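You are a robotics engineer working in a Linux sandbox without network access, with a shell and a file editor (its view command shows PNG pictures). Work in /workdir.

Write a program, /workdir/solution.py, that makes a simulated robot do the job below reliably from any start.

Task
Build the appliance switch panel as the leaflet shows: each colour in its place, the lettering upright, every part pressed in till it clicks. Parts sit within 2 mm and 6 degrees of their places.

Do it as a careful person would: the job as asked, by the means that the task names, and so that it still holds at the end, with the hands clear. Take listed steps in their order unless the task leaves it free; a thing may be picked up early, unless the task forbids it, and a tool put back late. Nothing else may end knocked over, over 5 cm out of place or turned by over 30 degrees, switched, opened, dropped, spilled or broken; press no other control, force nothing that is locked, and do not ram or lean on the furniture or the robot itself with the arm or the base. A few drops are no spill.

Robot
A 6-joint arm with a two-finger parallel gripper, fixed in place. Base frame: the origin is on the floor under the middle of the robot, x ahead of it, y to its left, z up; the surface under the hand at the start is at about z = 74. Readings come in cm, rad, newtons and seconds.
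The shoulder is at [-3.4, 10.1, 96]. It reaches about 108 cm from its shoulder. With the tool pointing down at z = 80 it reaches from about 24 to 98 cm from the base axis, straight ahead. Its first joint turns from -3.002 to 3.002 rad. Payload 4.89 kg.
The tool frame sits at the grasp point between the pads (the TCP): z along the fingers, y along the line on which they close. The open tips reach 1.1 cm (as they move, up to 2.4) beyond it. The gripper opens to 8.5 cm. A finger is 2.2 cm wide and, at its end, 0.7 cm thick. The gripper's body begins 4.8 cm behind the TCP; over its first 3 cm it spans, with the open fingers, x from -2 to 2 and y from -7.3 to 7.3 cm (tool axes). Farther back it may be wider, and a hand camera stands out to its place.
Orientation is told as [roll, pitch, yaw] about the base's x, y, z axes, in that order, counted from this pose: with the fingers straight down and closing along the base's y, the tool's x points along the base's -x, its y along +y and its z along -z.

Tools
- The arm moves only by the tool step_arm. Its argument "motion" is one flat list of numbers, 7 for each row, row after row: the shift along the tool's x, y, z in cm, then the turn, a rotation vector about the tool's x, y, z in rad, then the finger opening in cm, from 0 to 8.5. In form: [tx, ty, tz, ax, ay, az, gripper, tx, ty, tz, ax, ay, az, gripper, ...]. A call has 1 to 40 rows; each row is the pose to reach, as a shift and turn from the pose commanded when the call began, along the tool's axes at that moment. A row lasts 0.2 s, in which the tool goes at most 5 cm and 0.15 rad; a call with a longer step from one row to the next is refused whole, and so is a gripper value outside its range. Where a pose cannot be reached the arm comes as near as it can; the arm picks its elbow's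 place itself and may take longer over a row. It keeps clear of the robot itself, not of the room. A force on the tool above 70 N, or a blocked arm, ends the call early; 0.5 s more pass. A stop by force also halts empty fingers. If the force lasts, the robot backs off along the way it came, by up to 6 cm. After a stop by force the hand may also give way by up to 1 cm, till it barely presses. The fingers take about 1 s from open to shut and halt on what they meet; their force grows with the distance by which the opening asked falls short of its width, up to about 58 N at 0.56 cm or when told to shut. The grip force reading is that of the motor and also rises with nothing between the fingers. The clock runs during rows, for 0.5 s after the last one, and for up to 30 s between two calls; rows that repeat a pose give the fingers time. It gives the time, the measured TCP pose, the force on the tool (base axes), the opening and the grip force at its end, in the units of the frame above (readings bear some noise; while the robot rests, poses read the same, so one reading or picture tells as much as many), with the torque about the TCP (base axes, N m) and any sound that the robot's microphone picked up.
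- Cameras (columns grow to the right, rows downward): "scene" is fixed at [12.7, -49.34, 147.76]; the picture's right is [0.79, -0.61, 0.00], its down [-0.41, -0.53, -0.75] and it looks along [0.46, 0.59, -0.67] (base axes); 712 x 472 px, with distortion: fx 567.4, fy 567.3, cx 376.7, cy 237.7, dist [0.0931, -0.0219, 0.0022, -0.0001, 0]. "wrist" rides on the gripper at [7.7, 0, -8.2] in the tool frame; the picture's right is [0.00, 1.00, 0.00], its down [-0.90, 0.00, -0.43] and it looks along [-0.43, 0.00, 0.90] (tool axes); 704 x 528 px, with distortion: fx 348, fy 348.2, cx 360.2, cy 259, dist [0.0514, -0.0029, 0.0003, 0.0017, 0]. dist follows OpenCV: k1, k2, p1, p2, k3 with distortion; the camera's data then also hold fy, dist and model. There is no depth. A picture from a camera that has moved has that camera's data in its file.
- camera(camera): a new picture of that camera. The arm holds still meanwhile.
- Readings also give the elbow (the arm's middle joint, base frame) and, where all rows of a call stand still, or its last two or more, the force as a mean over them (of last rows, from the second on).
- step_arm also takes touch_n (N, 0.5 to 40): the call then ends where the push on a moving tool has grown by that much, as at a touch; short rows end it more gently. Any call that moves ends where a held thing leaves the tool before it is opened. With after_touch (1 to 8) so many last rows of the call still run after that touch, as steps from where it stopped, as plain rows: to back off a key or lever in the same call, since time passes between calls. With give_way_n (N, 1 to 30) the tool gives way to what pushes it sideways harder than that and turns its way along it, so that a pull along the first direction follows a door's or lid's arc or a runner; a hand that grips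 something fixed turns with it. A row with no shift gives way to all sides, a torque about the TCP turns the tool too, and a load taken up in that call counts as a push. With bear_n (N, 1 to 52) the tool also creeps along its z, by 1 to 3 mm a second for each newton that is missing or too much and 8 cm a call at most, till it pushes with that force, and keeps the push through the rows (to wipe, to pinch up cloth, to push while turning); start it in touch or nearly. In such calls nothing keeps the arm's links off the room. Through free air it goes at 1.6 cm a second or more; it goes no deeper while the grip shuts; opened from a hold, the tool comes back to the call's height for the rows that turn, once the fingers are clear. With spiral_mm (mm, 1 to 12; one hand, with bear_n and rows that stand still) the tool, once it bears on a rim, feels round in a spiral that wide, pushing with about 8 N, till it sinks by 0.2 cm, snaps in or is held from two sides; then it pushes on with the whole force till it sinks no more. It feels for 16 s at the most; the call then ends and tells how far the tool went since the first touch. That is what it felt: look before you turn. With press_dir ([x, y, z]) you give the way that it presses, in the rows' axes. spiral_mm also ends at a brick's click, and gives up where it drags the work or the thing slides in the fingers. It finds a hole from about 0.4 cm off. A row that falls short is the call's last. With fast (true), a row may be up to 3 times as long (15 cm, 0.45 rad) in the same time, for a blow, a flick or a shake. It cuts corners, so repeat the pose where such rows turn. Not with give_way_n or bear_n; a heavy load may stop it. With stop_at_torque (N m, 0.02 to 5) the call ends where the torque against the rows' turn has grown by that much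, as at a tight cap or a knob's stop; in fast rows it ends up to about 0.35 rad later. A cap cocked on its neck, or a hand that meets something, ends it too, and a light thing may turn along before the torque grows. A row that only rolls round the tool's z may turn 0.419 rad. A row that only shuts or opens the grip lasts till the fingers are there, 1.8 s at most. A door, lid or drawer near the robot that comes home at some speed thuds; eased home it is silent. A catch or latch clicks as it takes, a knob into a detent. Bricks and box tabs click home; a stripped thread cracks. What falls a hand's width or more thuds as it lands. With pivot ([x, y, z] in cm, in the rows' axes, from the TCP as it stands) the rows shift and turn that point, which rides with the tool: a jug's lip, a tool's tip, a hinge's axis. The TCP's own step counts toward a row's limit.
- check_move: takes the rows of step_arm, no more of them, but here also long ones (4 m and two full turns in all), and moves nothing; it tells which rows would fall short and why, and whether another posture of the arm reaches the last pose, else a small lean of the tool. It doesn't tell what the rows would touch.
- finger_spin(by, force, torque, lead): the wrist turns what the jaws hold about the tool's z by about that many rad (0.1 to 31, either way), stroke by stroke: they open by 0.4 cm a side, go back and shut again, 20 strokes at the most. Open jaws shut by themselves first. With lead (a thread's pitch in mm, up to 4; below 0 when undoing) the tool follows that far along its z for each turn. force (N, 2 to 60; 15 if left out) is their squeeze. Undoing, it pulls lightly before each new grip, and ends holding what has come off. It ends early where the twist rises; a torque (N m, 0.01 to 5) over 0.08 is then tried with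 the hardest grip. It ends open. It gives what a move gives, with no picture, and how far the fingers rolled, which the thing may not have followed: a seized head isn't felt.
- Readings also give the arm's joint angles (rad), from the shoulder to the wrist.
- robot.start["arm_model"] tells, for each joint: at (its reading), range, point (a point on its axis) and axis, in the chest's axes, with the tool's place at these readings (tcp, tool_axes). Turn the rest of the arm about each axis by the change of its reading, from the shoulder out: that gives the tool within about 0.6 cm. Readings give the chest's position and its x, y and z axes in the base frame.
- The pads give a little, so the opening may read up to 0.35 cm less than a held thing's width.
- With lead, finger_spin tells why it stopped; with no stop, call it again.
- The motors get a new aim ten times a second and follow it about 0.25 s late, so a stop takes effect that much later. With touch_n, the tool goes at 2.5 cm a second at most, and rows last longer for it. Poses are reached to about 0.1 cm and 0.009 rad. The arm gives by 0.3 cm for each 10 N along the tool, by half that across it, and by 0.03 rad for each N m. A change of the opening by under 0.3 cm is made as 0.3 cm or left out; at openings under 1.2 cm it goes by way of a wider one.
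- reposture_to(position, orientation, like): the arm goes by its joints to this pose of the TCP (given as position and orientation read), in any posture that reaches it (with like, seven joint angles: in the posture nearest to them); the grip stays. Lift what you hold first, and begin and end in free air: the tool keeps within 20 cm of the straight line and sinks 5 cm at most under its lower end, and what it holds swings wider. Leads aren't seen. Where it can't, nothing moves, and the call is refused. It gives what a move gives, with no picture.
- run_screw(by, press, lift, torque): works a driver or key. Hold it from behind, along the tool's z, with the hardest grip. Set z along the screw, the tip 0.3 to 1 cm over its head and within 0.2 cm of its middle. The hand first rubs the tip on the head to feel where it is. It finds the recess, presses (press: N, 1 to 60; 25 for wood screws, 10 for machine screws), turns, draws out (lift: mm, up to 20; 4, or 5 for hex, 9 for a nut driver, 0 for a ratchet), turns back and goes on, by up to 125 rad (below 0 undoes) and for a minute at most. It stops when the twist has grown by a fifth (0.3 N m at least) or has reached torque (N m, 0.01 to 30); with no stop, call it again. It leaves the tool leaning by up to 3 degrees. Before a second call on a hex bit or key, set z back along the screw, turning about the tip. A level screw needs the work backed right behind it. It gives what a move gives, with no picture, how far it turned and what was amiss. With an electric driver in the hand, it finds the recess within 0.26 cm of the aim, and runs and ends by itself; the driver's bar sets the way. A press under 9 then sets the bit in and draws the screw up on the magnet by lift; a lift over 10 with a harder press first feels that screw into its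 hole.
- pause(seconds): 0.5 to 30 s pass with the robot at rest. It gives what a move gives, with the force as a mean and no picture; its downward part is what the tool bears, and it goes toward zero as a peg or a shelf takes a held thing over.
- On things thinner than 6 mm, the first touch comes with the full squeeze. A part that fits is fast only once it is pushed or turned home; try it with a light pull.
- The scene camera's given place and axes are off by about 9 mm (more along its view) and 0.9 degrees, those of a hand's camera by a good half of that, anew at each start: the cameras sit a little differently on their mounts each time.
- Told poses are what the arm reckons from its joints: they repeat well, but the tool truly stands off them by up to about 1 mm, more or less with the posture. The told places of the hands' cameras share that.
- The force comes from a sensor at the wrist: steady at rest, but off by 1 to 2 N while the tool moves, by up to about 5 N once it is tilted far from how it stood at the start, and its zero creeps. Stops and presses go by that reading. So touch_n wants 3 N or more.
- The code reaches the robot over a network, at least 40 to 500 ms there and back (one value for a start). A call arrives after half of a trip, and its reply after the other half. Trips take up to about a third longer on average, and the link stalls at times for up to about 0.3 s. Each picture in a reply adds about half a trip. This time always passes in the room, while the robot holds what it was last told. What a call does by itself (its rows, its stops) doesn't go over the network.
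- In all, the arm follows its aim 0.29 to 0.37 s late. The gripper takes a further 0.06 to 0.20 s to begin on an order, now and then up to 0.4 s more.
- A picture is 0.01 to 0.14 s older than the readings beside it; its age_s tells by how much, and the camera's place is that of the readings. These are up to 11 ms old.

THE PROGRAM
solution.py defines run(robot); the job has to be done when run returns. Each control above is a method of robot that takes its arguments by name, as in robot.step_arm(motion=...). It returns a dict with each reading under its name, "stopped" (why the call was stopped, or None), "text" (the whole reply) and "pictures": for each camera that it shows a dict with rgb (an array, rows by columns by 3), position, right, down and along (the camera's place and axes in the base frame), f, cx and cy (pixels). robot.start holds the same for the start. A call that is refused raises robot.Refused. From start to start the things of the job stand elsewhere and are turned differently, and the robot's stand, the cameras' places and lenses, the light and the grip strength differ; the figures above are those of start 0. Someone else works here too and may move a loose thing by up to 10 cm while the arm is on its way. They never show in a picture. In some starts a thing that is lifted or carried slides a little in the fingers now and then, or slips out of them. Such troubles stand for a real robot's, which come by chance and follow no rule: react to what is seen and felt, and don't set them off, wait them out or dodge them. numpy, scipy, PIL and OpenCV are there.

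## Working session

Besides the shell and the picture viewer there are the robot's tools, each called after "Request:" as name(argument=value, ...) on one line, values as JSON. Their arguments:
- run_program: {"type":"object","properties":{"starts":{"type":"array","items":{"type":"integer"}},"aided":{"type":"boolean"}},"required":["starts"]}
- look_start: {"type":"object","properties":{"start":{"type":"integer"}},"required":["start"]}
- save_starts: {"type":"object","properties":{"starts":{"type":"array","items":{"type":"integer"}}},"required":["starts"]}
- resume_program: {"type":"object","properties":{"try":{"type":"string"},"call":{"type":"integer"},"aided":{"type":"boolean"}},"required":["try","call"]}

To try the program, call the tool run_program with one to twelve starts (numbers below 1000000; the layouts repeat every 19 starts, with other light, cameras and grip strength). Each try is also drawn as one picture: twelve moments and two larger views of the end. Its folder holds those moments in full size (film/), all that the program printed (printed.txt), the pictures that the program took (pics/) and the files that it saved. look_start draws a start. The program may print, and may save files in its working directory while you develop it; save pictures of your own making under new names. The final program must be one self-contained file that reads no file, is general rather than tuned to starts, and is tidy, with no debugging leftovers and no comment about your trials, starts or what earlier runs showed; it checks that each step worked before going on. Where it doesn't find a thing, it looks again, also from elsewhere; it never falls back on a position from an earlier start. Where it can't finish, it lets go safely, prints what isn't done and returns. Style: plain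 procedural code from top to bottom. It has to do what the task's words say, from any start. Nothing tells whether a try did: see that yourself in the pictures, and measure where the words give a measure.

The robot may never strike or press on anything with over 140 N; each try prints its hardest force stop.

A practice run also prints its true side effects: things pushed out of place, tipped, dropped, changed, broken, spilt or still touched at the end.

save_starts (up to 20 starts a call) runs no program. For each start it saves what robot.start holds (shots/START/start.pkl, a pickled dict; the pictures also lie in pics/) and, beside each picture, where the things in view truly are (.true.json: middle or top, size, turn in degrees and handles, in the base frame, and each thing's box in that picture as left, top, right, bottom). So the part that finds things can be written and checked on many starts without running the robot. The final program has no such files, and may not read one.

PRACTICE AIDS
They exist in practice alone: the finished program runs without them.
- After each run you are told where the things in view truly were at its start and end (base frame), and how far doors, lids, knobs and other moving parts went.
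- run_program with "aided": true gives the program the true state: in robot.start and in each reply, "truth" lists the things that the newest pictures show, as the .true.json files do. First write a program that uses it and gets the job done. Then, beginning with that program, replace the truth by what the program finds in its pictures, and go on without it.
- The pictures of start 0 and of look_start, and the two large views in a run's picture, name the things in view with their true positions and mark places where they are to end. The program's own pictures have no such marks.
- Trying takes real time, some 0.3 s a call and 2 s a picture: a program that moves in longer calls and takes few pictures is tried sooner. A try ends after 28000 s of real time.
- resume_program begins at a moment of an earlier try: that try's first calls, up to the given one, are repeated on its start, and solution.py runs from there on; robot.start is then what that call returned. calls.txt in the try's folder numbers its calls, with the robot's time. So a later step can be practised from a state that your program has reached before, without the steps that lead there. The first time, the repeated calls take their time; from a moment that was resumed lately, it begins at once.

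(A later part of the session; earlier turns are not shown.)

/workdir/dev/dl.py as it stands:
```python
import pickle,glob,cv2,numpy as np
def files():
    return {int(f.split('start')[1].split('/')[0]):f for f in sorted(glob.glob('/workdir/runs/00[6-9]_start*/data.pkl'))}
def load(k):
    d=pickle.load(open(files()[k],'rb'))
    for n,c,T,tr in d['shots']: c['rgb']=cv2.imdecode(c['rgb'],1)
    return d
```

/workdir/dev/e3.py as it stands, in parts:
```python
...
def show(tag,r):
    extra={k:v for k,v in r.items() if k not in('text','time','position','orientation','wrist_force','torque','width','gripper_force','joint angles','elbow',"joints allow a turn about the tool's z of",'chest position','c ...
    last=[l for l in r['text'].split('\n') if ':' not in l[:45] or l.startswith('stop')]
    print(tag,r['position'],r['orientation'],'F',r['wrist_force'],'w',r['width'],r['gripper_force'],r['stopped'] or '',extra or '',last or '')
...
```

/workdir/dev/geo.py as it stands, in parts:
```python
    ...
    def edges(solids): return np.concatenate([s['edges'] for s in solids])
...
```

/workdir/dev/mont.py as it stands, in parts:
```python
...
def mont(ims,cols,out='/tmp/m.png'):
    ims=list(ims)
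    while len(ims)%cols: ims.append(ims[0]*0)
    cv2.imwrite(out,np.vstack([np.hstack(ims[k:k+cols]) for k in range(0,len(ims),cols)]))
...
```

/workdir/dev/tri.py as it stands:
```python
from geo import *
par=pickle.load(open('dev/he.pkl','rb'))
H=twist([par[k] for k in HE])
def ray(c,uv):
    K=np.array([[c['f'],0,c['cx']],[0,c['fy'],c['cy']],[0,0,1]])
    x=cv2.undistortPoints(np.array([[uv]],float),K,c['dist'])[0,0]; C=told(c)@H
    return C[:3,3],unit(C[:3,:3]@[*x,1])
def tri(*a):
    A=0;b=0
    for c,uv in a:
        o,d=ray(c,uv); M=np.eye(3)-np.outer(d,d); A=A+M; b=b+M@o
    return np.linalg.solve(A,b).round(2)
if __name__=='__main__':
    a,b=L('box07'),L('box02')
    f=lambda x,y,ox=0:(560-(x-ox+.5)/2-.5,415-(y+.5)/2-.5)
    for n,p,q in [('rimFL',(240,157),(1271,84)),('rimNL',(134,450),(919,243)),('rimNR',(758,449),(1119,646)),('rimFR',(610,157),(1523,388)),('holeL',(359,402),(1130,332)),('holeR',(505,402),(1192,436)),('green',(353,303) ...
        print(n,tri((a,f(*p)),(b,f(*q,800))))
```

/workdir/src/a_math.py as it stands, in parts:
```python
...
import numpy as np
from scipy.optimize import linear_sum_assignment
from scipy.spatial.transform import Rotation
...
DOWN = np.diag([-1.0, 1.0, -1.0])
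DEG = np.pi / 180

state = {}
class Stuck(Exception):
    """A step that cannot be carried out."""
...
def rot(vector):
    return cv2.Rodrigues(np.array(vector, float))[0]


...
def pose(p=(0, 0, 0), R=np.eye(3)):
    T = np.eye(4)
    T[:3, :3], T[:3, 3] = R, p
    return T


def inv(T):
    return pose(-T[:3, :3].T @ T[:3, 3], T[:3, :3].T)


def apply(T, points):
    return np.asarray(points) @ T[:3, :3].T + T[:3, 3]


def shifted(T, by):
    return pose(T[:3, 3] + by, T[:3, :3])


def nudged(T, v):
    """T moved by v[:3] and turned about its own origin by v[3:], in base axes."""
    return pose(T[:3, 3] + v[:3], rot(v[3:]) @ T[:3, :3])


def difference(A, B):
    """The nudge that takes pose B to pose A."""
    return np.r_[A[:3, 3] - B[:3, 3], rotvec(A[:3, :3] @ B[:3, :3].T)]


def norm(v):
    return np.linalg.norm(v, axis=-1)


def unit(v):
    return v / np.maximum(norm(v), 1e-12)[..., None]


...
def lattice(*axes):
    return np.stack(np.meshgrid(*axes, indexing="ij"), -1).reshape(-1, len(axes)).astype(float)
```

View /tmp/m1.png

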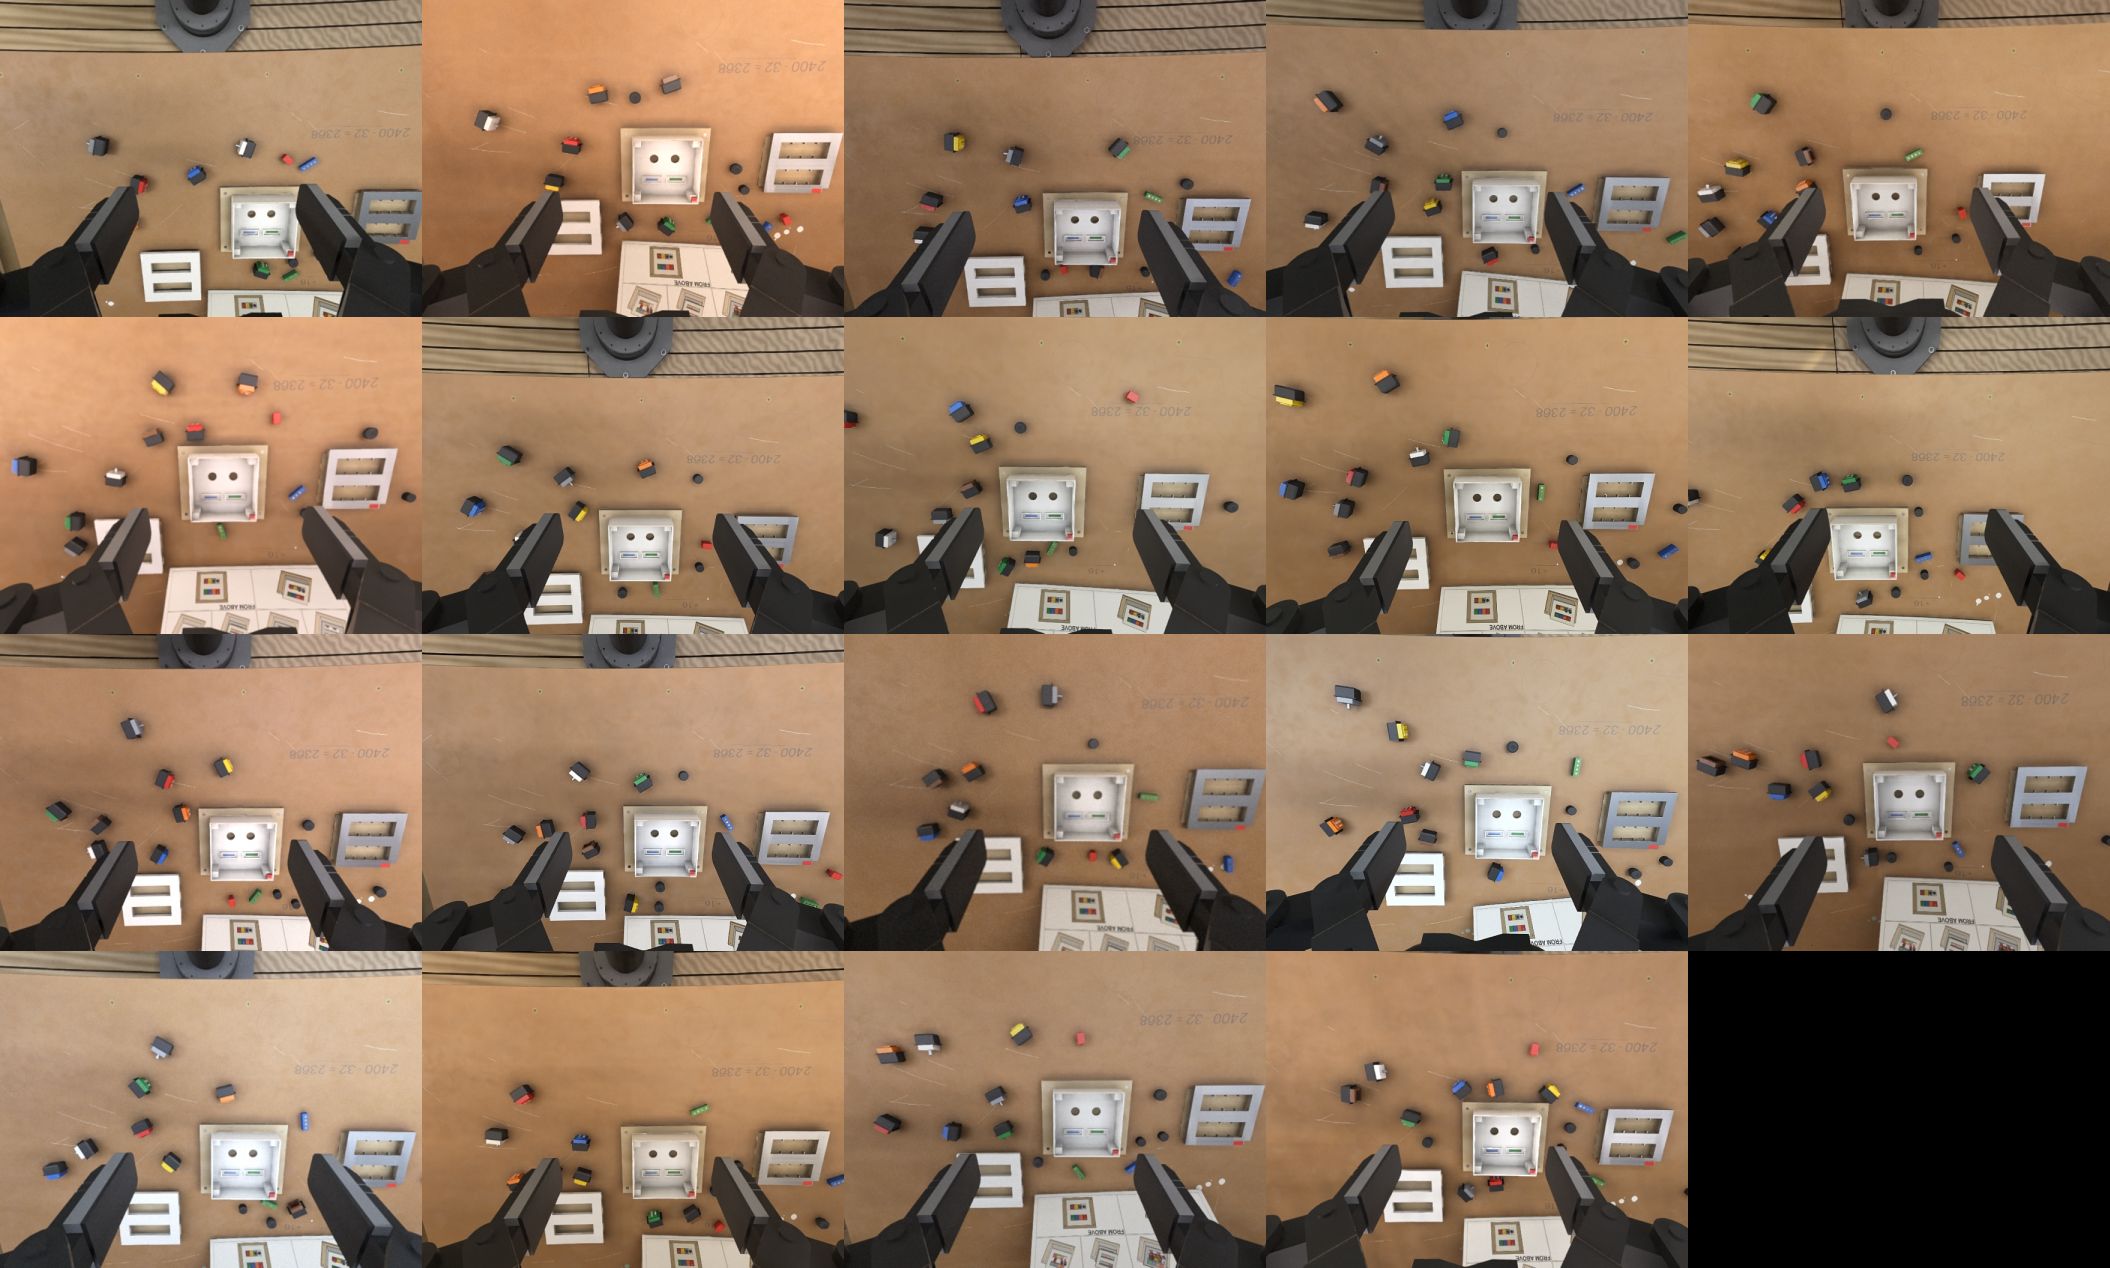

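```bash
cd /workdir && cat dev/geo.py dev/g2.py | head -90; cat > /tmp/v.py <<'E'
import sys; sys.path.insert(0,'/workdir/dev')
exec(open('/workdir/src/a_math.py').read())
from dl import *
np.set_printoptions(precision=4,suppress=True,linewidth=150)
d=load(3)
c=d['shots'][1][1]; print({k:v for k,v in c.items() if k!='rgb'})
for n,c,T,tr in d['shots'][:14]:
    M=inv(T)@pose(c['position'],np.c_[c['right'],c['down'],c['along']]); print(n,difference(M,d['mount']))
print(d['start'].keys()); print(d['start']['arm_model'])
E
python /tmp/v.py
```

```text
import sys,pickle,glob; sys.path.insert(0,'dev')
from vis import *
from mont import *
from scipy.optimize import least_squares
RUN='runs/004_start0/'
def L(n):
    c=prepare(load(RUN+n+'.pkl')); m=np.full(c['rgb'].shape[:2],255,np.uint8)
    cv2.fillPoly(m,[np.array([[0,400],[100,400],[170,315],[235,315],[235,385],[165,528],[0,528]]),np.array([[704,400],[600,400],[535,315],[478,315],[478,385],[545,528],[704,528]])],0)
    c['free']=m; return c
def plate(h,wx0,wx1,wy,t,notch=0):
    b=[block('p',-wx0,wx0,-wy,wy,-t,0),block('p',-h,-wx1,-wy,wy,-t,0),block('p',wx1,h,-wy,wy,-t,0),block('p',-h,h,-h,-wy,-t,0)]
    if notch: b+=[block('p',-h,h-notch,wy,h,-t,0),block('p',h-notch,h,wy,h-notch,-t,0)]
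    else: b+=[block('p',-h,h,wy,h,-t,0)]
    return b
def overlay(c,items,s=2,box=None):
    im=cv2.resize(c['rgb'][...,::-1],None,fx=s,fy=s,interpolation=cv2.INTER_CUBIC); A=[]
    for sh,M in items:
        P,uv,n=visible(c,sh,M); A.append(uv)
        for u in uv: cv2.circle(im,tuple((((u+.5)*s-.5)*16).astype(int)),16,(255,0,255),-1,cv2.LINE_AA,4)
    if box:
        A=np.vstack(A); m=((A.min(0)+A.max(0))/2*s).astype(float)
        im=cv2.getRectSubPix(im,box,tuple(m))
    return im[::-1,::-1]
def fit(par,free,build,obs,stages=(6,4,2.5,1.5,1.5,1,1),gap=0.4):
    """par dict; build(par)->{name:(solids,T)}; obs list of (cam,name)"""
    def cams(p,c):
        c=dict(c); c['f']=c['f']*(1+p['df']); c['fy']=c['fy']*(1+p['df']); c['cx']+=p['dcx']; c['cy']+=p['dcy']
        return c,told(c)@twist([p[k] for k in('hx','hy','hz','ha','hb','hc')])
    def edges(solids): return np.concatenate([s['edges'] for s in solids])
    for reach in stages:
        B=build(par); SH={k:shape(v[0],gap) for k,v in B.items()}; D=[]
        for c,k in obs:
            cc,C=cams(par,c); P,uv,n=visible(cc,SH[k],inv(C)@B[k][1]); off,w=find_edges(cc,uv,n,reach)
            E=edges(B[k][0]); a,b=E[:,0],E[:,1]
            t=(((P[:,None]-a)*(b-a)).sum(2)/((b-a)**2).sum(1)).clip(0,1); e=np.linalg.norm(a+t[...,None]*(b-a)-P[:,None],axis=2).argmin(1)
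            D.append((c,k,e,t[np.arange(len(e)),e][:,None],uv+off[:,None]*n,n,w))
        def res(x):
            p=dict(par); p.update(zip(free,x)); B=build(p); EE={k:edges(v[0]) for k,v in B.items()}; R=[]
            for c,k,e,t,uv,n,w in D:
                cc,C=cams(p,c); E=EE[k][e]; P=E[:,0]*(1-t)+E[:,1]*t
                R.append(((project(cc,apply(inv(C)@B[k][1],P))-uv)*n).sum(1)*w)
            return np.concatenate(R+[(x-x0)*0.3])
        x0=np.array([par[k] for k in free],float)
        r=least_squares(res,x0,loss='cauchy',f_scale=reach/3,max_nfev=8,x_scale='jac'); par.update(zip(free,r.x))
    print('median res',np.median(np.abs(r.fun[r.fun!=0])).round(3),{k:round(float(par[k]),4 if k[0] in 'hd' else 3) for k in free})
    B=build(par)
    return [(cams(par,c)[0],[(shape(B[k][0],gap),inv(cams(par,c)[1])@B[k][1])]) for c,k in obs]
HE=['hx','hy','hz','ha','hb','hc']
from tri import *
par.update(bx=62.45,by=11.08,ba=0,bo=7.25,bi=7.0,rim=79.5,fl=75.45,bd=9.3,bz=75.2,ox=-2.0,oy=2.4,orr=1.02,sx=3.05,sy=2.8,six=.68,siy=2.1,sw=.25,sh=.4,mx=.35,my=1.5,po=5.5,pz=78.7,ko=5.85,kz=79.45)
def flat(s):
    s['edges']=s['edges'][len(s['edges'])//3:2*len(s['edges'])//3].copy(); s['edges'][:,3]=[0,0,1]; s['edges'][:,2]=[0,0,-1]; return s
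def build(p):
    g=type('o',(),p)
    S=[block('w',-g.bo,-g.bi,-g.bo,g.bo,g.bz,g.rim),block('w',g.bi,g.bo,-g.bo,g.bo,g.bz,g.rim),block('w',-g.bi,g.bi,-g.bo,-g.bi,g.bz,g.rim),block('w',-g.bi,g.bi,g.bi,g.bo,g.bz,g.rim),block('w',-g.bi,g.bi,-g.bi,g.bi,g.bz,g.fl),
       block('b',-g.bd,g.bd,-g.bd,g.bd,74,g.bz),block('r',g.ko,g.bi,g.ko,g.bi,g.pz,g.kz)]
    for s in(1,-1):
        S+=[flat(solid('h',[(g.fl,g.orr),(g.fl+.001,g.orr)],(g.ox,s*g.oy))),flat(solid('m',[(g.fl,g.mx,g.my),(g.fl+.02,g.mx,g.my)],(g.sx,s*g.sy)))]
        for t in(1,-1):
            S+=[block('w',s*g.po,s*g.bi,t*g.po,t*g.bi,g.fl,g.pz),block('w',g.sx+t*g.six,g.sx+t*(g.six+g.sw),s*g.sy-g.siy,s*g.sy+g.siy,g.fl,g.fl+g.sh),
                block('w',g.sx-g.six-g.sw,g.sx+g.six+g.sw,s*g.sy+t*g.siy,s*g.sy+t*(g.siy+g.sw),g.fl,g.fl+g.sh)]
    return dict(b=(S,pose([g.bx,g.by,0],rot([0,0,g.ba]))))
obs=[(L(f'box{i:02d}'),'b') for i in range(8)]
fr='bx by ba bo bi rim fl bd bz ox oy orr sx sy six siy sw sh mx my po pz ko kz'.split()
o=fit(par,fr,build,obs,(3,2,1.5,1,1))
mont([overlay(c,i,2,(800,700)) for c,i in (o[0],o[7])],2)
{'position': array([ 60.89,  11.05, 101.36]), 'right': array([-0.0017,  1.    , -0.0016]), 'down': array([0.9021, 0.0023, 0.4316]), 'along': array([ 0.4316, -0.0008, -0.9021]), 'f': 348.0, 'cx': 360.2, 'cy': 259.0, 'fy': 348.2, 'dist': array([ 0.0514, -0.0029,  0.0003,  0.0017,  0.    ]), 'model': 'radial', 'age_s': 0.048}
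over [ 0.0204  0.0047  0.0052 -0.0025 -0.0013  0.0012]
cal [ 0.02   -0.0226  0.0197 -0.0019 -0.0012 -0.0008]
cal [-0.0135 -0.0042 -0.0042 -0.0005 -0.0004 -0.0005]
cal [ 0.0155  0.0156  0.0044 -0.0012  0.001   0.0005]
cal [-0.0028  0.0137  0.0036 -0.0002 -0.0012  0.0006]
cal [ 0.0023  0.0337 -0.0086 -0.002  -0.0013  0.0009]
cal [-0.0019  0.025  -0.0201 -0.0023 -0.0011  0.0009]
survey [ 0.0224  0.0272 -0.0003 -0.0005 -0.0016  0.0013]
survey [-0.0142 -0.013  -0.016  -0.0014 -0.0003  0.0019]
survey [ 0.0037 -0.0018  0.0215 -0.0003 -0.0005  0.0006]
survey [ 0.0021 -0.024  -0.0103 -0.0017  0.0005  0.0005]
survey [ 0.0083  0.0105 -0.0026 -0.001   0.0002  0.0001]
survey [-0.0032 -0.0009 -0.0019  0.0004 -0.0008 -0.0013]
survey [ 0.0081  0.0063  0.0143 -0.0016 -0.0018 -0.001 ]
dict_keys(['stopped', 'text', 'time', 'position', 'orientation', 'wrist_force', 'torque', 'width', 'gripper_force', 'joint angles', 'elbow', 'chest position', 'chest axes', 'truth', 'arm_model'])
{'at': [0.30857, -0.27925, 0.0, 2.00521, 1.72596, 1.56975, 0.3084], 'range': [[-2.96706, 2.96706], [-1.65806, 1.95477], [0.0, 0.0], [0.03491, 2.86234], [-1.15192, 4.76475], [-2.96706, 2.96706], [-3.05433, 3.05433]], 'point': [[6.0, 0.0, 0.0], [1.81, 13.15, 0.0], [1.81, 13.15, 0.0], [-5.37, -2.89, 40.85], [31.53, 8.87, 34.79], [27.67, 20.97, 34.79], [37.19, 24.02, 24.79]], 'axis': [[0.0, 0.0, 1.0], [-0.3038, 0.9527, 0.0], [0.0, 0.0, 0.0], [-0.3038, 0.9527, 0.0], [0.3038, -0.9527, 0.0], [-0.9527, -0.3038, 0.0002], [-0.0005, 0.0009, -1.0]], 'slides': [False, False, False, False, False, False, False], 'tcp': [37.19, 24.03, 10.59], 'tool_axes': [[-1.0, -0.0002, 0.0005], [-0.0002, 1.0, 0.0009], [-0.0005, 0.0009, -1.0]]}
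```

```bash
cd /workdir && cat > src/b_models.py <<'E'

# ---------------------------------------------------------------- the kit

def solid(colour, *levels, at=(0, 0)):
    """A convex solid, built up from levels (z, half length, half width) or (z, radius)."""
    circle = np.array([[np.cos(a), np.sin(a)] for a in np.arange(24) * 15 * DEG])
    square = np.array([[1, 1], [-1, 1], [-1, -1], [1, -1]])
    outline = square if len(levels[0]) == 3 else circle
    V = np.array([np.c_[outline * half + at, np.full(len(outline), z)] for z, *half in levels], float)
    W = np.roll(V, -1, 1)
    sides = unit(np.cross((W - V)[:-1], V[1:] - V[:-1]))
    lid = np.tile(Z, (1, len(outline), 1))
    faces = np.concatenate([-lid, sides, lid])
    rings = np.stack([V, W, faces[:-1], faces[1:]], 2).reshape(-1, 4, 3)
    ribs = np.stack([V[:-1], V[1:], sides, np.roll(sides, 1, 1)], 2).reshape(-1, 4, 3)
    planes = np.c_[sides.reshape(-1, 3), (sides * V[:-1]).sum(-1).ravel()]
    return {
        "colour": colour,
        "corners": V.reshape(-1, 3),
        "edges": np.concatenate([rings, ribs]),
        "planes": np.vstack([planes, [0, 0, -1, -levels[0][0]], [0, 0, 1, levels[-1][0]]]),
    }


def brick(colour, x0, x1, y0, y1, z0, z1):
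    half = abs(x1 - x0) / 2, abs(y1 - y0) / 2
    return solid(colour, (z0, *half), (z1, *half), at=((x0 + x1) / 2, (y0 + y1) / 2))


def contains(body, points, margin=0.0):
    return (points @ body["planes"][:, :3].T - body["planes"][:, 3] < margin).all(-1)


def shape(solids, gap=0.25):
    """Solids with samples (point, direction, both face normals) of the edges that can show."""
    samples = []
    for body in solids:
        rows = []
        for a, b, n1, n2 in body["edges"]:
            count = max(1, int(norm(b - a) / gap))
            rows += [(a + (b - a) * (i + 0.5) / count, unit(b - a), n1, n2) for i in range(count)]
        rows = np.array(rows)
        aside = 0.03 * unit(rows[:, 2] - rows[:, 3])
        for other in solids:
            if other["colour"] == body["colour"]:
                keep = ~contains(other, rows[:, 0] + aside, -1e-3) & ~contains(other, rows[:, 0] - aside, -1e-3)
                rows, aside = rows[keep], aside[keep]
        samples.append(rows)
    return {"solids": solids, "samples": np.concatenate(samples),
            "corners": np.concatenate([body["corners"] for body in solids])}


def box_shape():
    solids = [brick("wood", -9, 9, -10, 10, 0, 1.2), brick("white", -7.03, 7.03, -7.03, 7.03, 1.2, 1.5),
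              brick("red", 5.84, 7.03, 5.84, 7.03, 4.7, 5.5)]
    for s, mark in ((1, "green"), (-1, "blue")):
        solids += [brick("white", s * 7.03, s * 7.3, -7.3, 7.3, 1.2, 5.5),
                   brick("white", -7.03, 7.03, s * 7.03, s * 7.3, 1.2, 5.5),
                   solid("hole", (1.48, 1.02), (1.505, 1.02), at=(-2, s * 2.4)),
                   solid(mark, (1.48, 0.34, 1.5), (1.52, 0.34, 1.5), at=(3, s * 2.8))]
        for t in (1, -1):
            solids += [brick("white", s * 5.46, s * 7.03, t * 5.46, t * 7.03, 1.5, 4.7),
                       solid("white", (1.5, 0.12, 2.08), (1.88, 0.12, 2.08), at=(3 + t * 0.8, s * 2.8)),
                       solid("white", (1.5, 0.92, 0.12), (1.88, 0.92, 0.12), at=(3, s * 2.8 + t * 2.2))]
    return shape(solids, 0.5)


def plate_solids(colour, half, bar, rail, end, thick, notch=0.0):
    """A square plate with two windows, one on each side of its middle bar."""
    return [brick(colour, -bar, bar, -end, end, 0, thick),
            brick(colour, -half, -rail, -end, end, 0, thick),
            brick(colour, rail, half, -end, end, 0, thick),
            brick(colour, -half, half, -half, -end, 0, thick),
            brick(colour, -half, 0, end, half, 0, thick),
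            brick(colour, 0, half, end, half - notch, 0, thick),
            brick(colour, 0, half - notch, end, half, 0, thick)]


def module_shape(colour, top):
    """The lamp's end is +x, and z counts from the underside of the flange."""
    solids = [solid("dark", (-2.0, 1.65, 1.0), (-1.67, 1.8, 1.15), (0, 1.8, 1.15)),
              solid("dark", (0, 2.1, 1.21), (0.17, 2.1, 1.21)),
              solid(colour, (0.17, 1.5, 1.2), (1.15, 1.5, 1.2))]
    tops = {"rocker": solid(colour, (1.15, 1.11, 0.9), (1.4, 1.11, 0.9)),
            "spindle": solid("steel", (1.15, 0.3), (2.08, 0.3)),
            "pocket": solid("hole", (1.13, 1.1, 0.65), (1.155, 1.1, 0.65))}
    return shape(solids + [tops[top]])


def block_shape(colour):
    return shape([solid(colour, (0, 0.5, 1.9), (0.25, 0.6, 2.0), (1.4, 0.6, 2.0))])


BOX = box_shape()
SHAPES = {
    "grommet": shape([solid("dark", (0, 0.78), (0.81, 1.0)), solid("dark", (0.81, 1.25), (1.72, 1.25)),
                      solid("dark", (1.72, 0.9), (2.03, 0.9))]),
    "earth block": block_shape("green"),
    "neutral block": block_shape("blue"),
    "frame": shape(plate_solids("steel", 6.95, 1.26, 4.95, 5.01, 0.8, notch=1.23), 0.5),
    "oven": module_shape("red", "rocker"),
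    "hob": module_shape("orange", "rocker"),
    "fridge": module_shape("blue", "rocker"),
    "dishwasher": module_shape("green", "rocker"),
    "dimmer": module_shape("white", "spindle"),
    "fan": module_shape("grey", "spindle"),
    "microwave": module_shape("yellow", "rocker"),
    "fuse": module_shape("brown", "pocket"),
    "cover": shape(plate_solids("white", 7.5, 1.53, 4.69, 5.14, 0.7), 0.5),
    "knob": shape([solid("dark", (0, 1.05), (1.3, 1.05), (1.4, 0.95))]),
    "carrier": shape([solid("red", (0, 0.9, 0.45), (0.3, 1.05, 0.6), (1.05, 1.05, 0.6)),
                      solid("red", (1.05, 1.19, 0.8), (1.88, 1.19, 0.8))]),
}
E
cat > src/d_camera.py <<'E'

# ---------------------------------------------------------------- the hand camera

def finger_reach(opening):
    """How far the fingertips stand beyond the TCP."""
    return np.sqrt(33.06 - (opening / 2 - 0.55) ** 2) - 3.3


def finger_outlines(opening):
    """Corners of convex pieces that hold the fingers and their links, in the tool frame."""
    inner, tip = opening / 2, finger_reach(opening)
    pieces = []
    for side in (1, -1):
        pad = lattice([-1.12, 1.12], [inner, inner + 0.8], [tip - 3.9, tip])
        back = lattice([-0.85, 0.85], [inner + 0.7, inner + 1.5], [tip - 4.5, tip - 0.2])
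        link = np.vstack([lattice([-1.5, 1.5], [inner, inner + 2.2], [tip - 3.7]),
                          lattice([-2, 2], [inner - 0.3, inner + 3.6], [tip - 4.8]),
                          lattice([-2.2, 2.2], [0.5, 7.6], [-6.5])])
        pieces += [piece * [1, side, 1] for piece in (pad, back, link)]
    return pieces + [lattice([-2.6, 2.6], [-4, 4], [-7, -4.6])]


def camera_pose(view, skew=None):
    skew = state["skew"] if skew is None else skew
    return view["told"] @ pose(skew[:3], rot(skew[3:]))


def project(view, points):
    """Pixels of points that are given in the camera's frame."""
    depth = np.maximum(points[..., 2], 0.5)
    x, y = points[..., 0] / depth, points[..., 1] / depth
    k1, k2, p1, p2, k3 = view["dist"]
    r = np.minimum(x * x + y * y, 4)
    s = 1 + r * (k1 + r * (k2 + r * k3))
    return np.stack([view["cx"] + view["f"] * (x * s + 2 * p1 * x * y + p2 * (r + 2 * x * x)),
                     view["cy"] + view["fy"] * (y * s + p1 * (r + 2 * y * y) + 2 * p2 * x * y)], -1)


def pixels(view, points):
    return project(view, apply(inv(camera_pose(view)), points))


def on_level(view, uv, height):
    """Where the rays of these pixels meet a level plane."""
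    K = np.array([[view["f"], 0, view["cx"]], [0, view["fy"], view["cy"]], [0, 0, 1]])
    flat = cv2.undistortPoints(np.array(uv, float).reshape(-1, 1, 2), K, np.array(view["dist"]))[:, 0]
    eye = camera_pose(view)
    rays = np.c_[flat, np.ones(len(flat))] @ eye[:3, :3].T
    return eye[:3, 3] + rays * ((height - eye[2, 3]) / np.minimum(rays[:, 2], -1e-3))[:, None]


def paint(canvas, uv, value=1):
    hull = cv2.convexHull(np.round(np.clip(uv, -2000, 2000) * 16).astype(np.int32))
    cv2.fillConvexPoly(canvas, hull, value, cv2.LINE_8, 4)


def block_out(view, outlines, margin=3):
    """The same view, with the convex pieces given by their corners left out of account."""
    mask = np.zeros(view["free"].shape, np.uint8)
    eye = inv(camera_pose(view))
    for corners in outlines:
        local = apply(eye, corners)
        if local[:, 2].max() > 1:
            paint(mask, project(view, local))
    mask = cv2.dilate(mask, np.ones((2 * margin + 1,) * 2, np.uint8))
    return {**view, "free": view["free"] & (mask == 0)}


def make_view(picture, opening):
    view = dict(picture)
    view["told"] = pose(picture["position"], np.c_[picture["right"], picture["down"], picture["along"]])
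    view["tool"] = view["told"] @ inv(state["mount"])
    view["image"] = cv2.GaussianBlur(np.asarray(picture["rgb"], np.float32), (0, 0), 0.8)
    view["free"] = np.ones(view["image"].shape[:2], bool)
    margin = 3 if state["skew"].any() else 20
    return block_out(view, [apply(view["tool"], piece) for piece in finger_outlines(opening)], margin)


def sample(image, uv):
    grid = uv.reshape(len(uv), -1, 2).astype(np.float32)
    values = cv2.remap(image, grid, None, cv2.INTER_LINEAR, borderMode=cv2.BORDER_REPLICATE)
    return values.reshape(*uv.shape[:-1], *image.shape[2:])


def in_picture(view, uv, border=5):
    height, width = view["free"].shape
    seen = (uv > border).all(-1) & (uv < [width - 1 - border, height - 1 - border]).all(-1)
    column, row = np.round(uv[seen]).astype(int).T
    seen[seen] = view["free"][row, column]
    return seen


# ---------------------------------------------------------------- fitting shapes to edges

def hidden(solids, points, eye):
    """Which points a solid hides from the eye."""
    out = np.zeros(len(points), bool)
    for body in solids:
        normals, offsets = body["planes"][:, :3], body["planes"][:, 3]
        rate = (eye - points) @ normals.T + 1e-9
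        t = (offsets - 0.015 - points @ normals.T) / rate
        out |= np.where(rate < 0, t, 0).max(1) < np.where(rate > 0, t, 1).min(1)
    return out


def visible_edges(view, model, M):
    """Edge points in sight, with pixels and normals; M takes the model into the camera's frame."""
    E, eye = model["samples"], inv(M)[:3, 3]
    a, b = (E[:, 2:] * (eye - E[:, :1])).sum(-1).T
    E = E[(a * b < 0) | ((a > 0) & ((E[:, 2] * E[:, 3]).sum(1) < 0.85))]
    E = E[in_picture(view, project(view, apply(M, E[:, 0])))]
    E = E[~hidden(model["solids"], E[:, 0], eye)]
    uv = project(view, apply(M, E[:, 0]))
    along = unit(project(view, apply(M, E[:, 0] + 0.01 * E[:, 1])) - uv)
    return E[:, 0], uv, along[:, ::-1] * [-1, 1]


def find_edges(view, uv, normals, reach):
    """The offset to the likeliest edge along each normal, and a weight for it."""
    if not len(uv):
        return np.zeros(0), np.zeros(0)
    steps = np.arange(-2 * reach - 1.5, 2 * reach + 1.6, 0.5)
    line = uv[:, None] + steps[:, None] * normals[:, None]
    along = (normals[:, ::-1] * [1, -1])[:, None]
    profile = sum(sample(view["image"], line + k * along) for k in (-1, 0, 1)) / 3
    slope = norm(profile[:, 2:] - profile[:, :-2])
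    a, b, c, steps = slope[:, :-2], slope[:, 1:-1], slope[:, 2:], steps[2:-2]
    merit = np.where((b >= a) & (b > c), np.sqrt(b) * np.exp(-0.5 * (steps / reach) ** 2), 0)
    best = np.arange(len(uv)), merit.argmax(1)
    offsets = steps[best[1]] + 0.25 * (a - c)[best] / np.minimum((a - 2 * b + c)[best], -1e-6)
    return offsets, np.where(merit[best] > 0, np.clip((b[best] - 2) / 12, 0, 1), 0)


def best_shift(view, model, T, span):
    """T moved across the line of sight, by up to span cm, to where its edges match best."""
    eye = camera_pose(view)
    points, uv, normals = visible_edges(view, model, inv(eye) @ T)
    if len(uv) < 10:
        return T
    scale = view["f"] / apply(inv(eye) @ T, points)[:, 2].mean()
    steps = np.arange(-np.ceil(span * scale), np.ceil(span * scale) + 1)
    shifts = lattice(steps, steps)
    thin = slice(None, None, 1 + len(uv) // 200)
    at, across = uv[thin, None] + shifts, normals[thin, None]
    slope = norm(sample(view["image"], at + across) - sample(view["image"], at - across))
    shift = shifts[np.sqrt(np.minimum(slope, 60)).mean(0).argmax()]
    return shifted(T, eye[:3, :2] @ shift / scale)


def fit(pairs, place, spread, reaches):
    """Adjusts a vector v so that, for each (view, model) of pairs, the model at place(v) in the
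    camera's frame lies on the view's edges. spread is the expected size of v's entries.
    Returns v and the share of edge points that were matched."""
    spread = np.array(spread, float)
    v = np.zeros(len(spread))
    for reach in reaches:
        found = []
        for (view, model), M in zip(pairs, place(v)):
            points, uv, normals = visible_edges(view, model, M)
            offsets, weights = find_edges(view, uv, normals, reach)
            found.append((view, points, uv + offsets[:, None] * normals, normals, weights))
        weights = np.concatenate([row[4] for row in found])
        if weights.sum() < 8:
            return v, 0.0

        def misses(v):
            return np.concatenate([((project(view, apply(M, points)) - goal) * normals).sum(1)
                                   for (view, points, goal, normals, _), M in zip(found, place(v))])

        miss = misses(v)
        J = np.stack([misses(v + step) - miss for step in np.diag(spread) * 0.01], 1) / 0.01
        u = np.zeros(len(v))
        for _ in range(4):
            w = weights / (1 + ((miss + J @ u) / (0.4 * reach)) ** 2)
            u = -np.linalg.solve(J.T * w @ J + 4 * np.eye(len(v)), J.T * w @ miss + 4 * v / spread)
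        v = v + u * spread
    return v, float(np.mean((np.abs(miss + J @ u) < 1) & (weights > 0.15)))


def fit_pose(views, model, T, spread, reaches=(3, 2, 1.5, 1, 1)):
    """The model's pose near T that matches the views' edges, and how well it does."""
    eyes = [inv(camera_pose(view)) for view in views]
    v, match = fit([(view, model) for view in views], lambda v: [eye @ nudged(T, v) for eye in eyes],
                   spread, reaches)
    return nudged(T, v), match


def calibrate(views, box):
    """Finds the camera's offset on its mount together with the box's pose."""
    loose = [0.6, 0.6, 0.6, 0.02, 0.02, 0.03]
    guesses = [fit_pose([view], BOX, best_shift(view, BOX, box, 1.8), loose, (5, 3, 2, 1.5, 1))
               for view in views]
    good = [(view, inv(camera_pose(view)) @ T) for view, (T, match) in zip(views, guesses) if match > 0.5]
    if len(good) < 4:
        raise Stuck("the box was not seen well enough")

    def misses(v):
        rows = [difference(camera_pose(view, v[:6]) @ M, nudged(box, v[6:])) for view, M in good]
        level = (box[2, 3] + v[8] - TABLE) * 0.5
        return np.r_[np.ravel(rows * np.array([1, 1, 0.5, 10, 10, 20])), v[:3] * 0.1, level, v[9:11] * 200]

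    v = least_squares(misses, np.zeros(12), loss="soft_l1", f_scale=0.08).x
    state["skew"] = v[:6]
    return nudged(box, v[6:]), v, guesses, misses(v)
E
sed -i 's/^from scipy.optimize import linear_sum_assignment/from scipy.optimize import least_squares, linear_sum_assignment/; s/^DEG = np.pi \/ 180/DEG = np.pi \/ 180\nTABLE = 74.0/' src/a_math.py
cat > dev/env.py <<'E'
import sys,time,glob; sys.path.insert(0,'/workdir/dev')
for f in sorted(glob.glob('/workdir/src/[a-z]_*.py')): exec(compile(open(f).read(),f,'exec'))
from dl import *; from mont import mont
np.set_printoptions(precision=3,suppress=True,linewidth=170)
def overlay(view,items,s=2,box=None,col=(255,0,255),dim=False):
    im=cv2.resize(np.ascontiguousarray(view['rgb'][...,::-1]),None,fx=s,fy=s,interpolation=cv2.INTER_CUBIC); A=[]
    if dim:
        m=cv2.resize(view['free'].astype('u1'),im.shape[1::-1])==0; im[m]=im[m]*0.6+np.array([80,40,0])
    for sh,T in items:
        P,uv,n=visible_edges(view,sh,inv(camera_pose(view))@T); A.append(uv)
        for u in uv: cv2.circle(im,tuple((((u+.5)*s-.5)*16).astype(int)),10,col,-1,cv2.LINE_AA,4)
    if box:
        A=np.vstack(A); m=((A.min(0)+A.max(0))/2*s).astype(float) if len(A) else (0,0)
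        im=cv2.getRectSubPix(im,box,tuple(m))
    return im
E
cat > dev/t1.py <<'E'
exec(open('/workdir/dev/env.py').read())
out={}
for k in sorted(files()):
    d=load(k); state.update(mount=d['mount'],skew=np.zeros(6)); t=time.time()
    views=[make_view(c,8.5) for n,c,T,tr in d['shots'] if n=='cal']
    box,v,g,m=calibrate(views,pose(d['B']+[0.3,-0.3,0]))
    print(k,v[:6],difference(box,pose(d['B'])),np.array([x[1] for x in g]).round(2),'rms',m[:-6].reshape(-1,6).std(0),round(time.time()-t,1))
    out[k]=(state['skew'],box)
    if k==13: mont([overlay(make_view(c,8.5),[(BOX,box)],1,dim=True) for n,c,T,tr in d['shots'] if n=='cal'],3)
pickle.dump(out,open('/workdir/dev/cal.pkl','wb'))
E
python dev/t1.py
```

```text
1 [-0.218  0.791  0.494 -0.005  0.006  0.01 ] [-0.003 -0.027 -0.085  0.     0.     0.006] [0.91 0.97 0.96 0.97 0.57 0.68] rms [0.027 0.101 0.072 0.045 0.029 0.009] 0.5
2 [-0.017  0.381 -0.195 -0.003  0.    -0.003] [-0.059  0.012 -0.027 -0.     0.     0.004] [0.89 0.95 0.96 0.97 0.91 0.87] rms [0.014 0.011 0.008 0.013 0.022 0.008] 0.4
3 [ 0.185 -0.48   0.906 -0.008 -0.006  0.015] [ 0.06  -0.027 -0.215  0.    -0.    -0.006] [0.85 0.93 0.92 0.57 0.6  0.59] rms [0.124 0.144 0.173 0.046 0.065 0.036] 0.4
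4 [ 0.597  0.475 -0.078  0.004  0.002 -0.006] [-0.051  0.015 -0.001 -0.     0.    -0.001] [0.9  0.93 0.93 0.98 0.95 0.86] rms [0.007 0.021 0.008 0.013 0.014 0.01 ] 0.4
5 [ 0.242  0.442 -0.435 -0.01   0.004 -0.001] [ 0.054 -0.028  0.017  0.    -0.     0.005] [0.87 0.91 0.89 0.95 0.94 0.86] rms [0.012 0.008 0.003 0.013 0.015 0.01 ] 0.4
6 [-0.679  0.602  0.043  0.008  0.005  0.011] [ 0.005 -0.029 -0.044  0.     0.    -0.001] [0.88 0.85 0.89 0.89 0.88 0.8 ] rms [0.017 0.009 0.011 0.006 0.013 0.008] 0.4
7 [-0.224  0.258 -0.122  0.007  0.011 -0.004] [ 0.004  0.029 -0.019  0.    -0.     0.001] [0.87 0.95 0.97 0.95 0.95 0.9 ] rms [0.009 0.009 0.011 0.01  0.012 0.006] 0.4
8 [-0.015  0.415 -0.091 -0.001  0.    -0.008] [-0.037  0.029 -0.04   0.     0.    -0.002] [0.9  0.95 0.95 0.97 0.95 0.9 ] rms [0.01  0.014 0.013 0.012 0.008 0.008] 0.4
9 [-0.238 -0.272 -0.424 -0.001  0.     0.003] [ 0.046 -0.051  0.014  0.    -0.     0.003] [0.89 0.73 0.94 0.98 0.96 0.89] rms [0.018 0.007 0.023 0.083 0.022 0.01 ] 0.4
10 [-0.377  0.517  0.259  0.004  0.006 -0.005] [-0.016 -0.004 -0.023  0.    -0.     0.003] [0.9  0.9  0.97 0.98 0.6  0.93] rms [0.018 0.044 0.025 0.073 0.012 0.028] 0.4
11 [ 0.12  -0.242 -0.078  0.007  0.002  0.007] [ 0.023  0.025 -0.038  0.    -0.     0.003] [0.87 0.95 0.92 0.96 0.96 0.85] rms [0.014 0.013 0.008 0.016 0.011 0.006] 0.5
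12 [-0.245 -0.039 -0.854  0.    -0.009  0.004] [-0.091 -0.036 -0.053 -0.     0.    -0.003] [0.89 0.42 0.65 0.95 0.73 0.88] rms [0.031 0.024 0.081 0.188 0.024 0.022] 0.4
13 [-0.535  0.436  0.336  0.01   0.01  -0.   ] [ 0.077 -0.019  0.108 -0.    -0.    -0.002] [0.86 0.52 0.94 0.95 0.5  0.43] rms [0.064 0.114 0.082 0.045 0.027 0.014] 0.4
14 [ 0.07   0.63  -0.364  0.005  0.003 -0.011] [ 0.109  0.093 -0.07   0.    -0.     0.   ] [0.9  0.91 0.97 0.95 0.97 0.92] rms [0.023 0.02  0.016 0.02  0.018 0.008] 0.4
15 [-0.262 -0.147  0.379 -0.007  0.003 -0.022] [ 0.123 -0.123 -0.164 -0.     0.     0.027] [0.52 0.49 0.79 0.52 0.55 0.43] rms [0.165 0.263 0.184 0.19  0.036 0.029] 0.4Traceback (most recent call last):
  File "/workdir/dev/t1.py", line 6, in <module>
    box,v,g,m=calibrate(views,pose(d['B']+[0.3,-0.3,0]))
              ~~~~~~~~~^^^^^^^^^^^^^^^^^^^^^^^^^^^^^^^^^
  File "/workdir/src/d_camera.py", line 195, in calibrate
    raise Stuck("the box was not seen well enough")
Stuck: the box was not seen well enough
```

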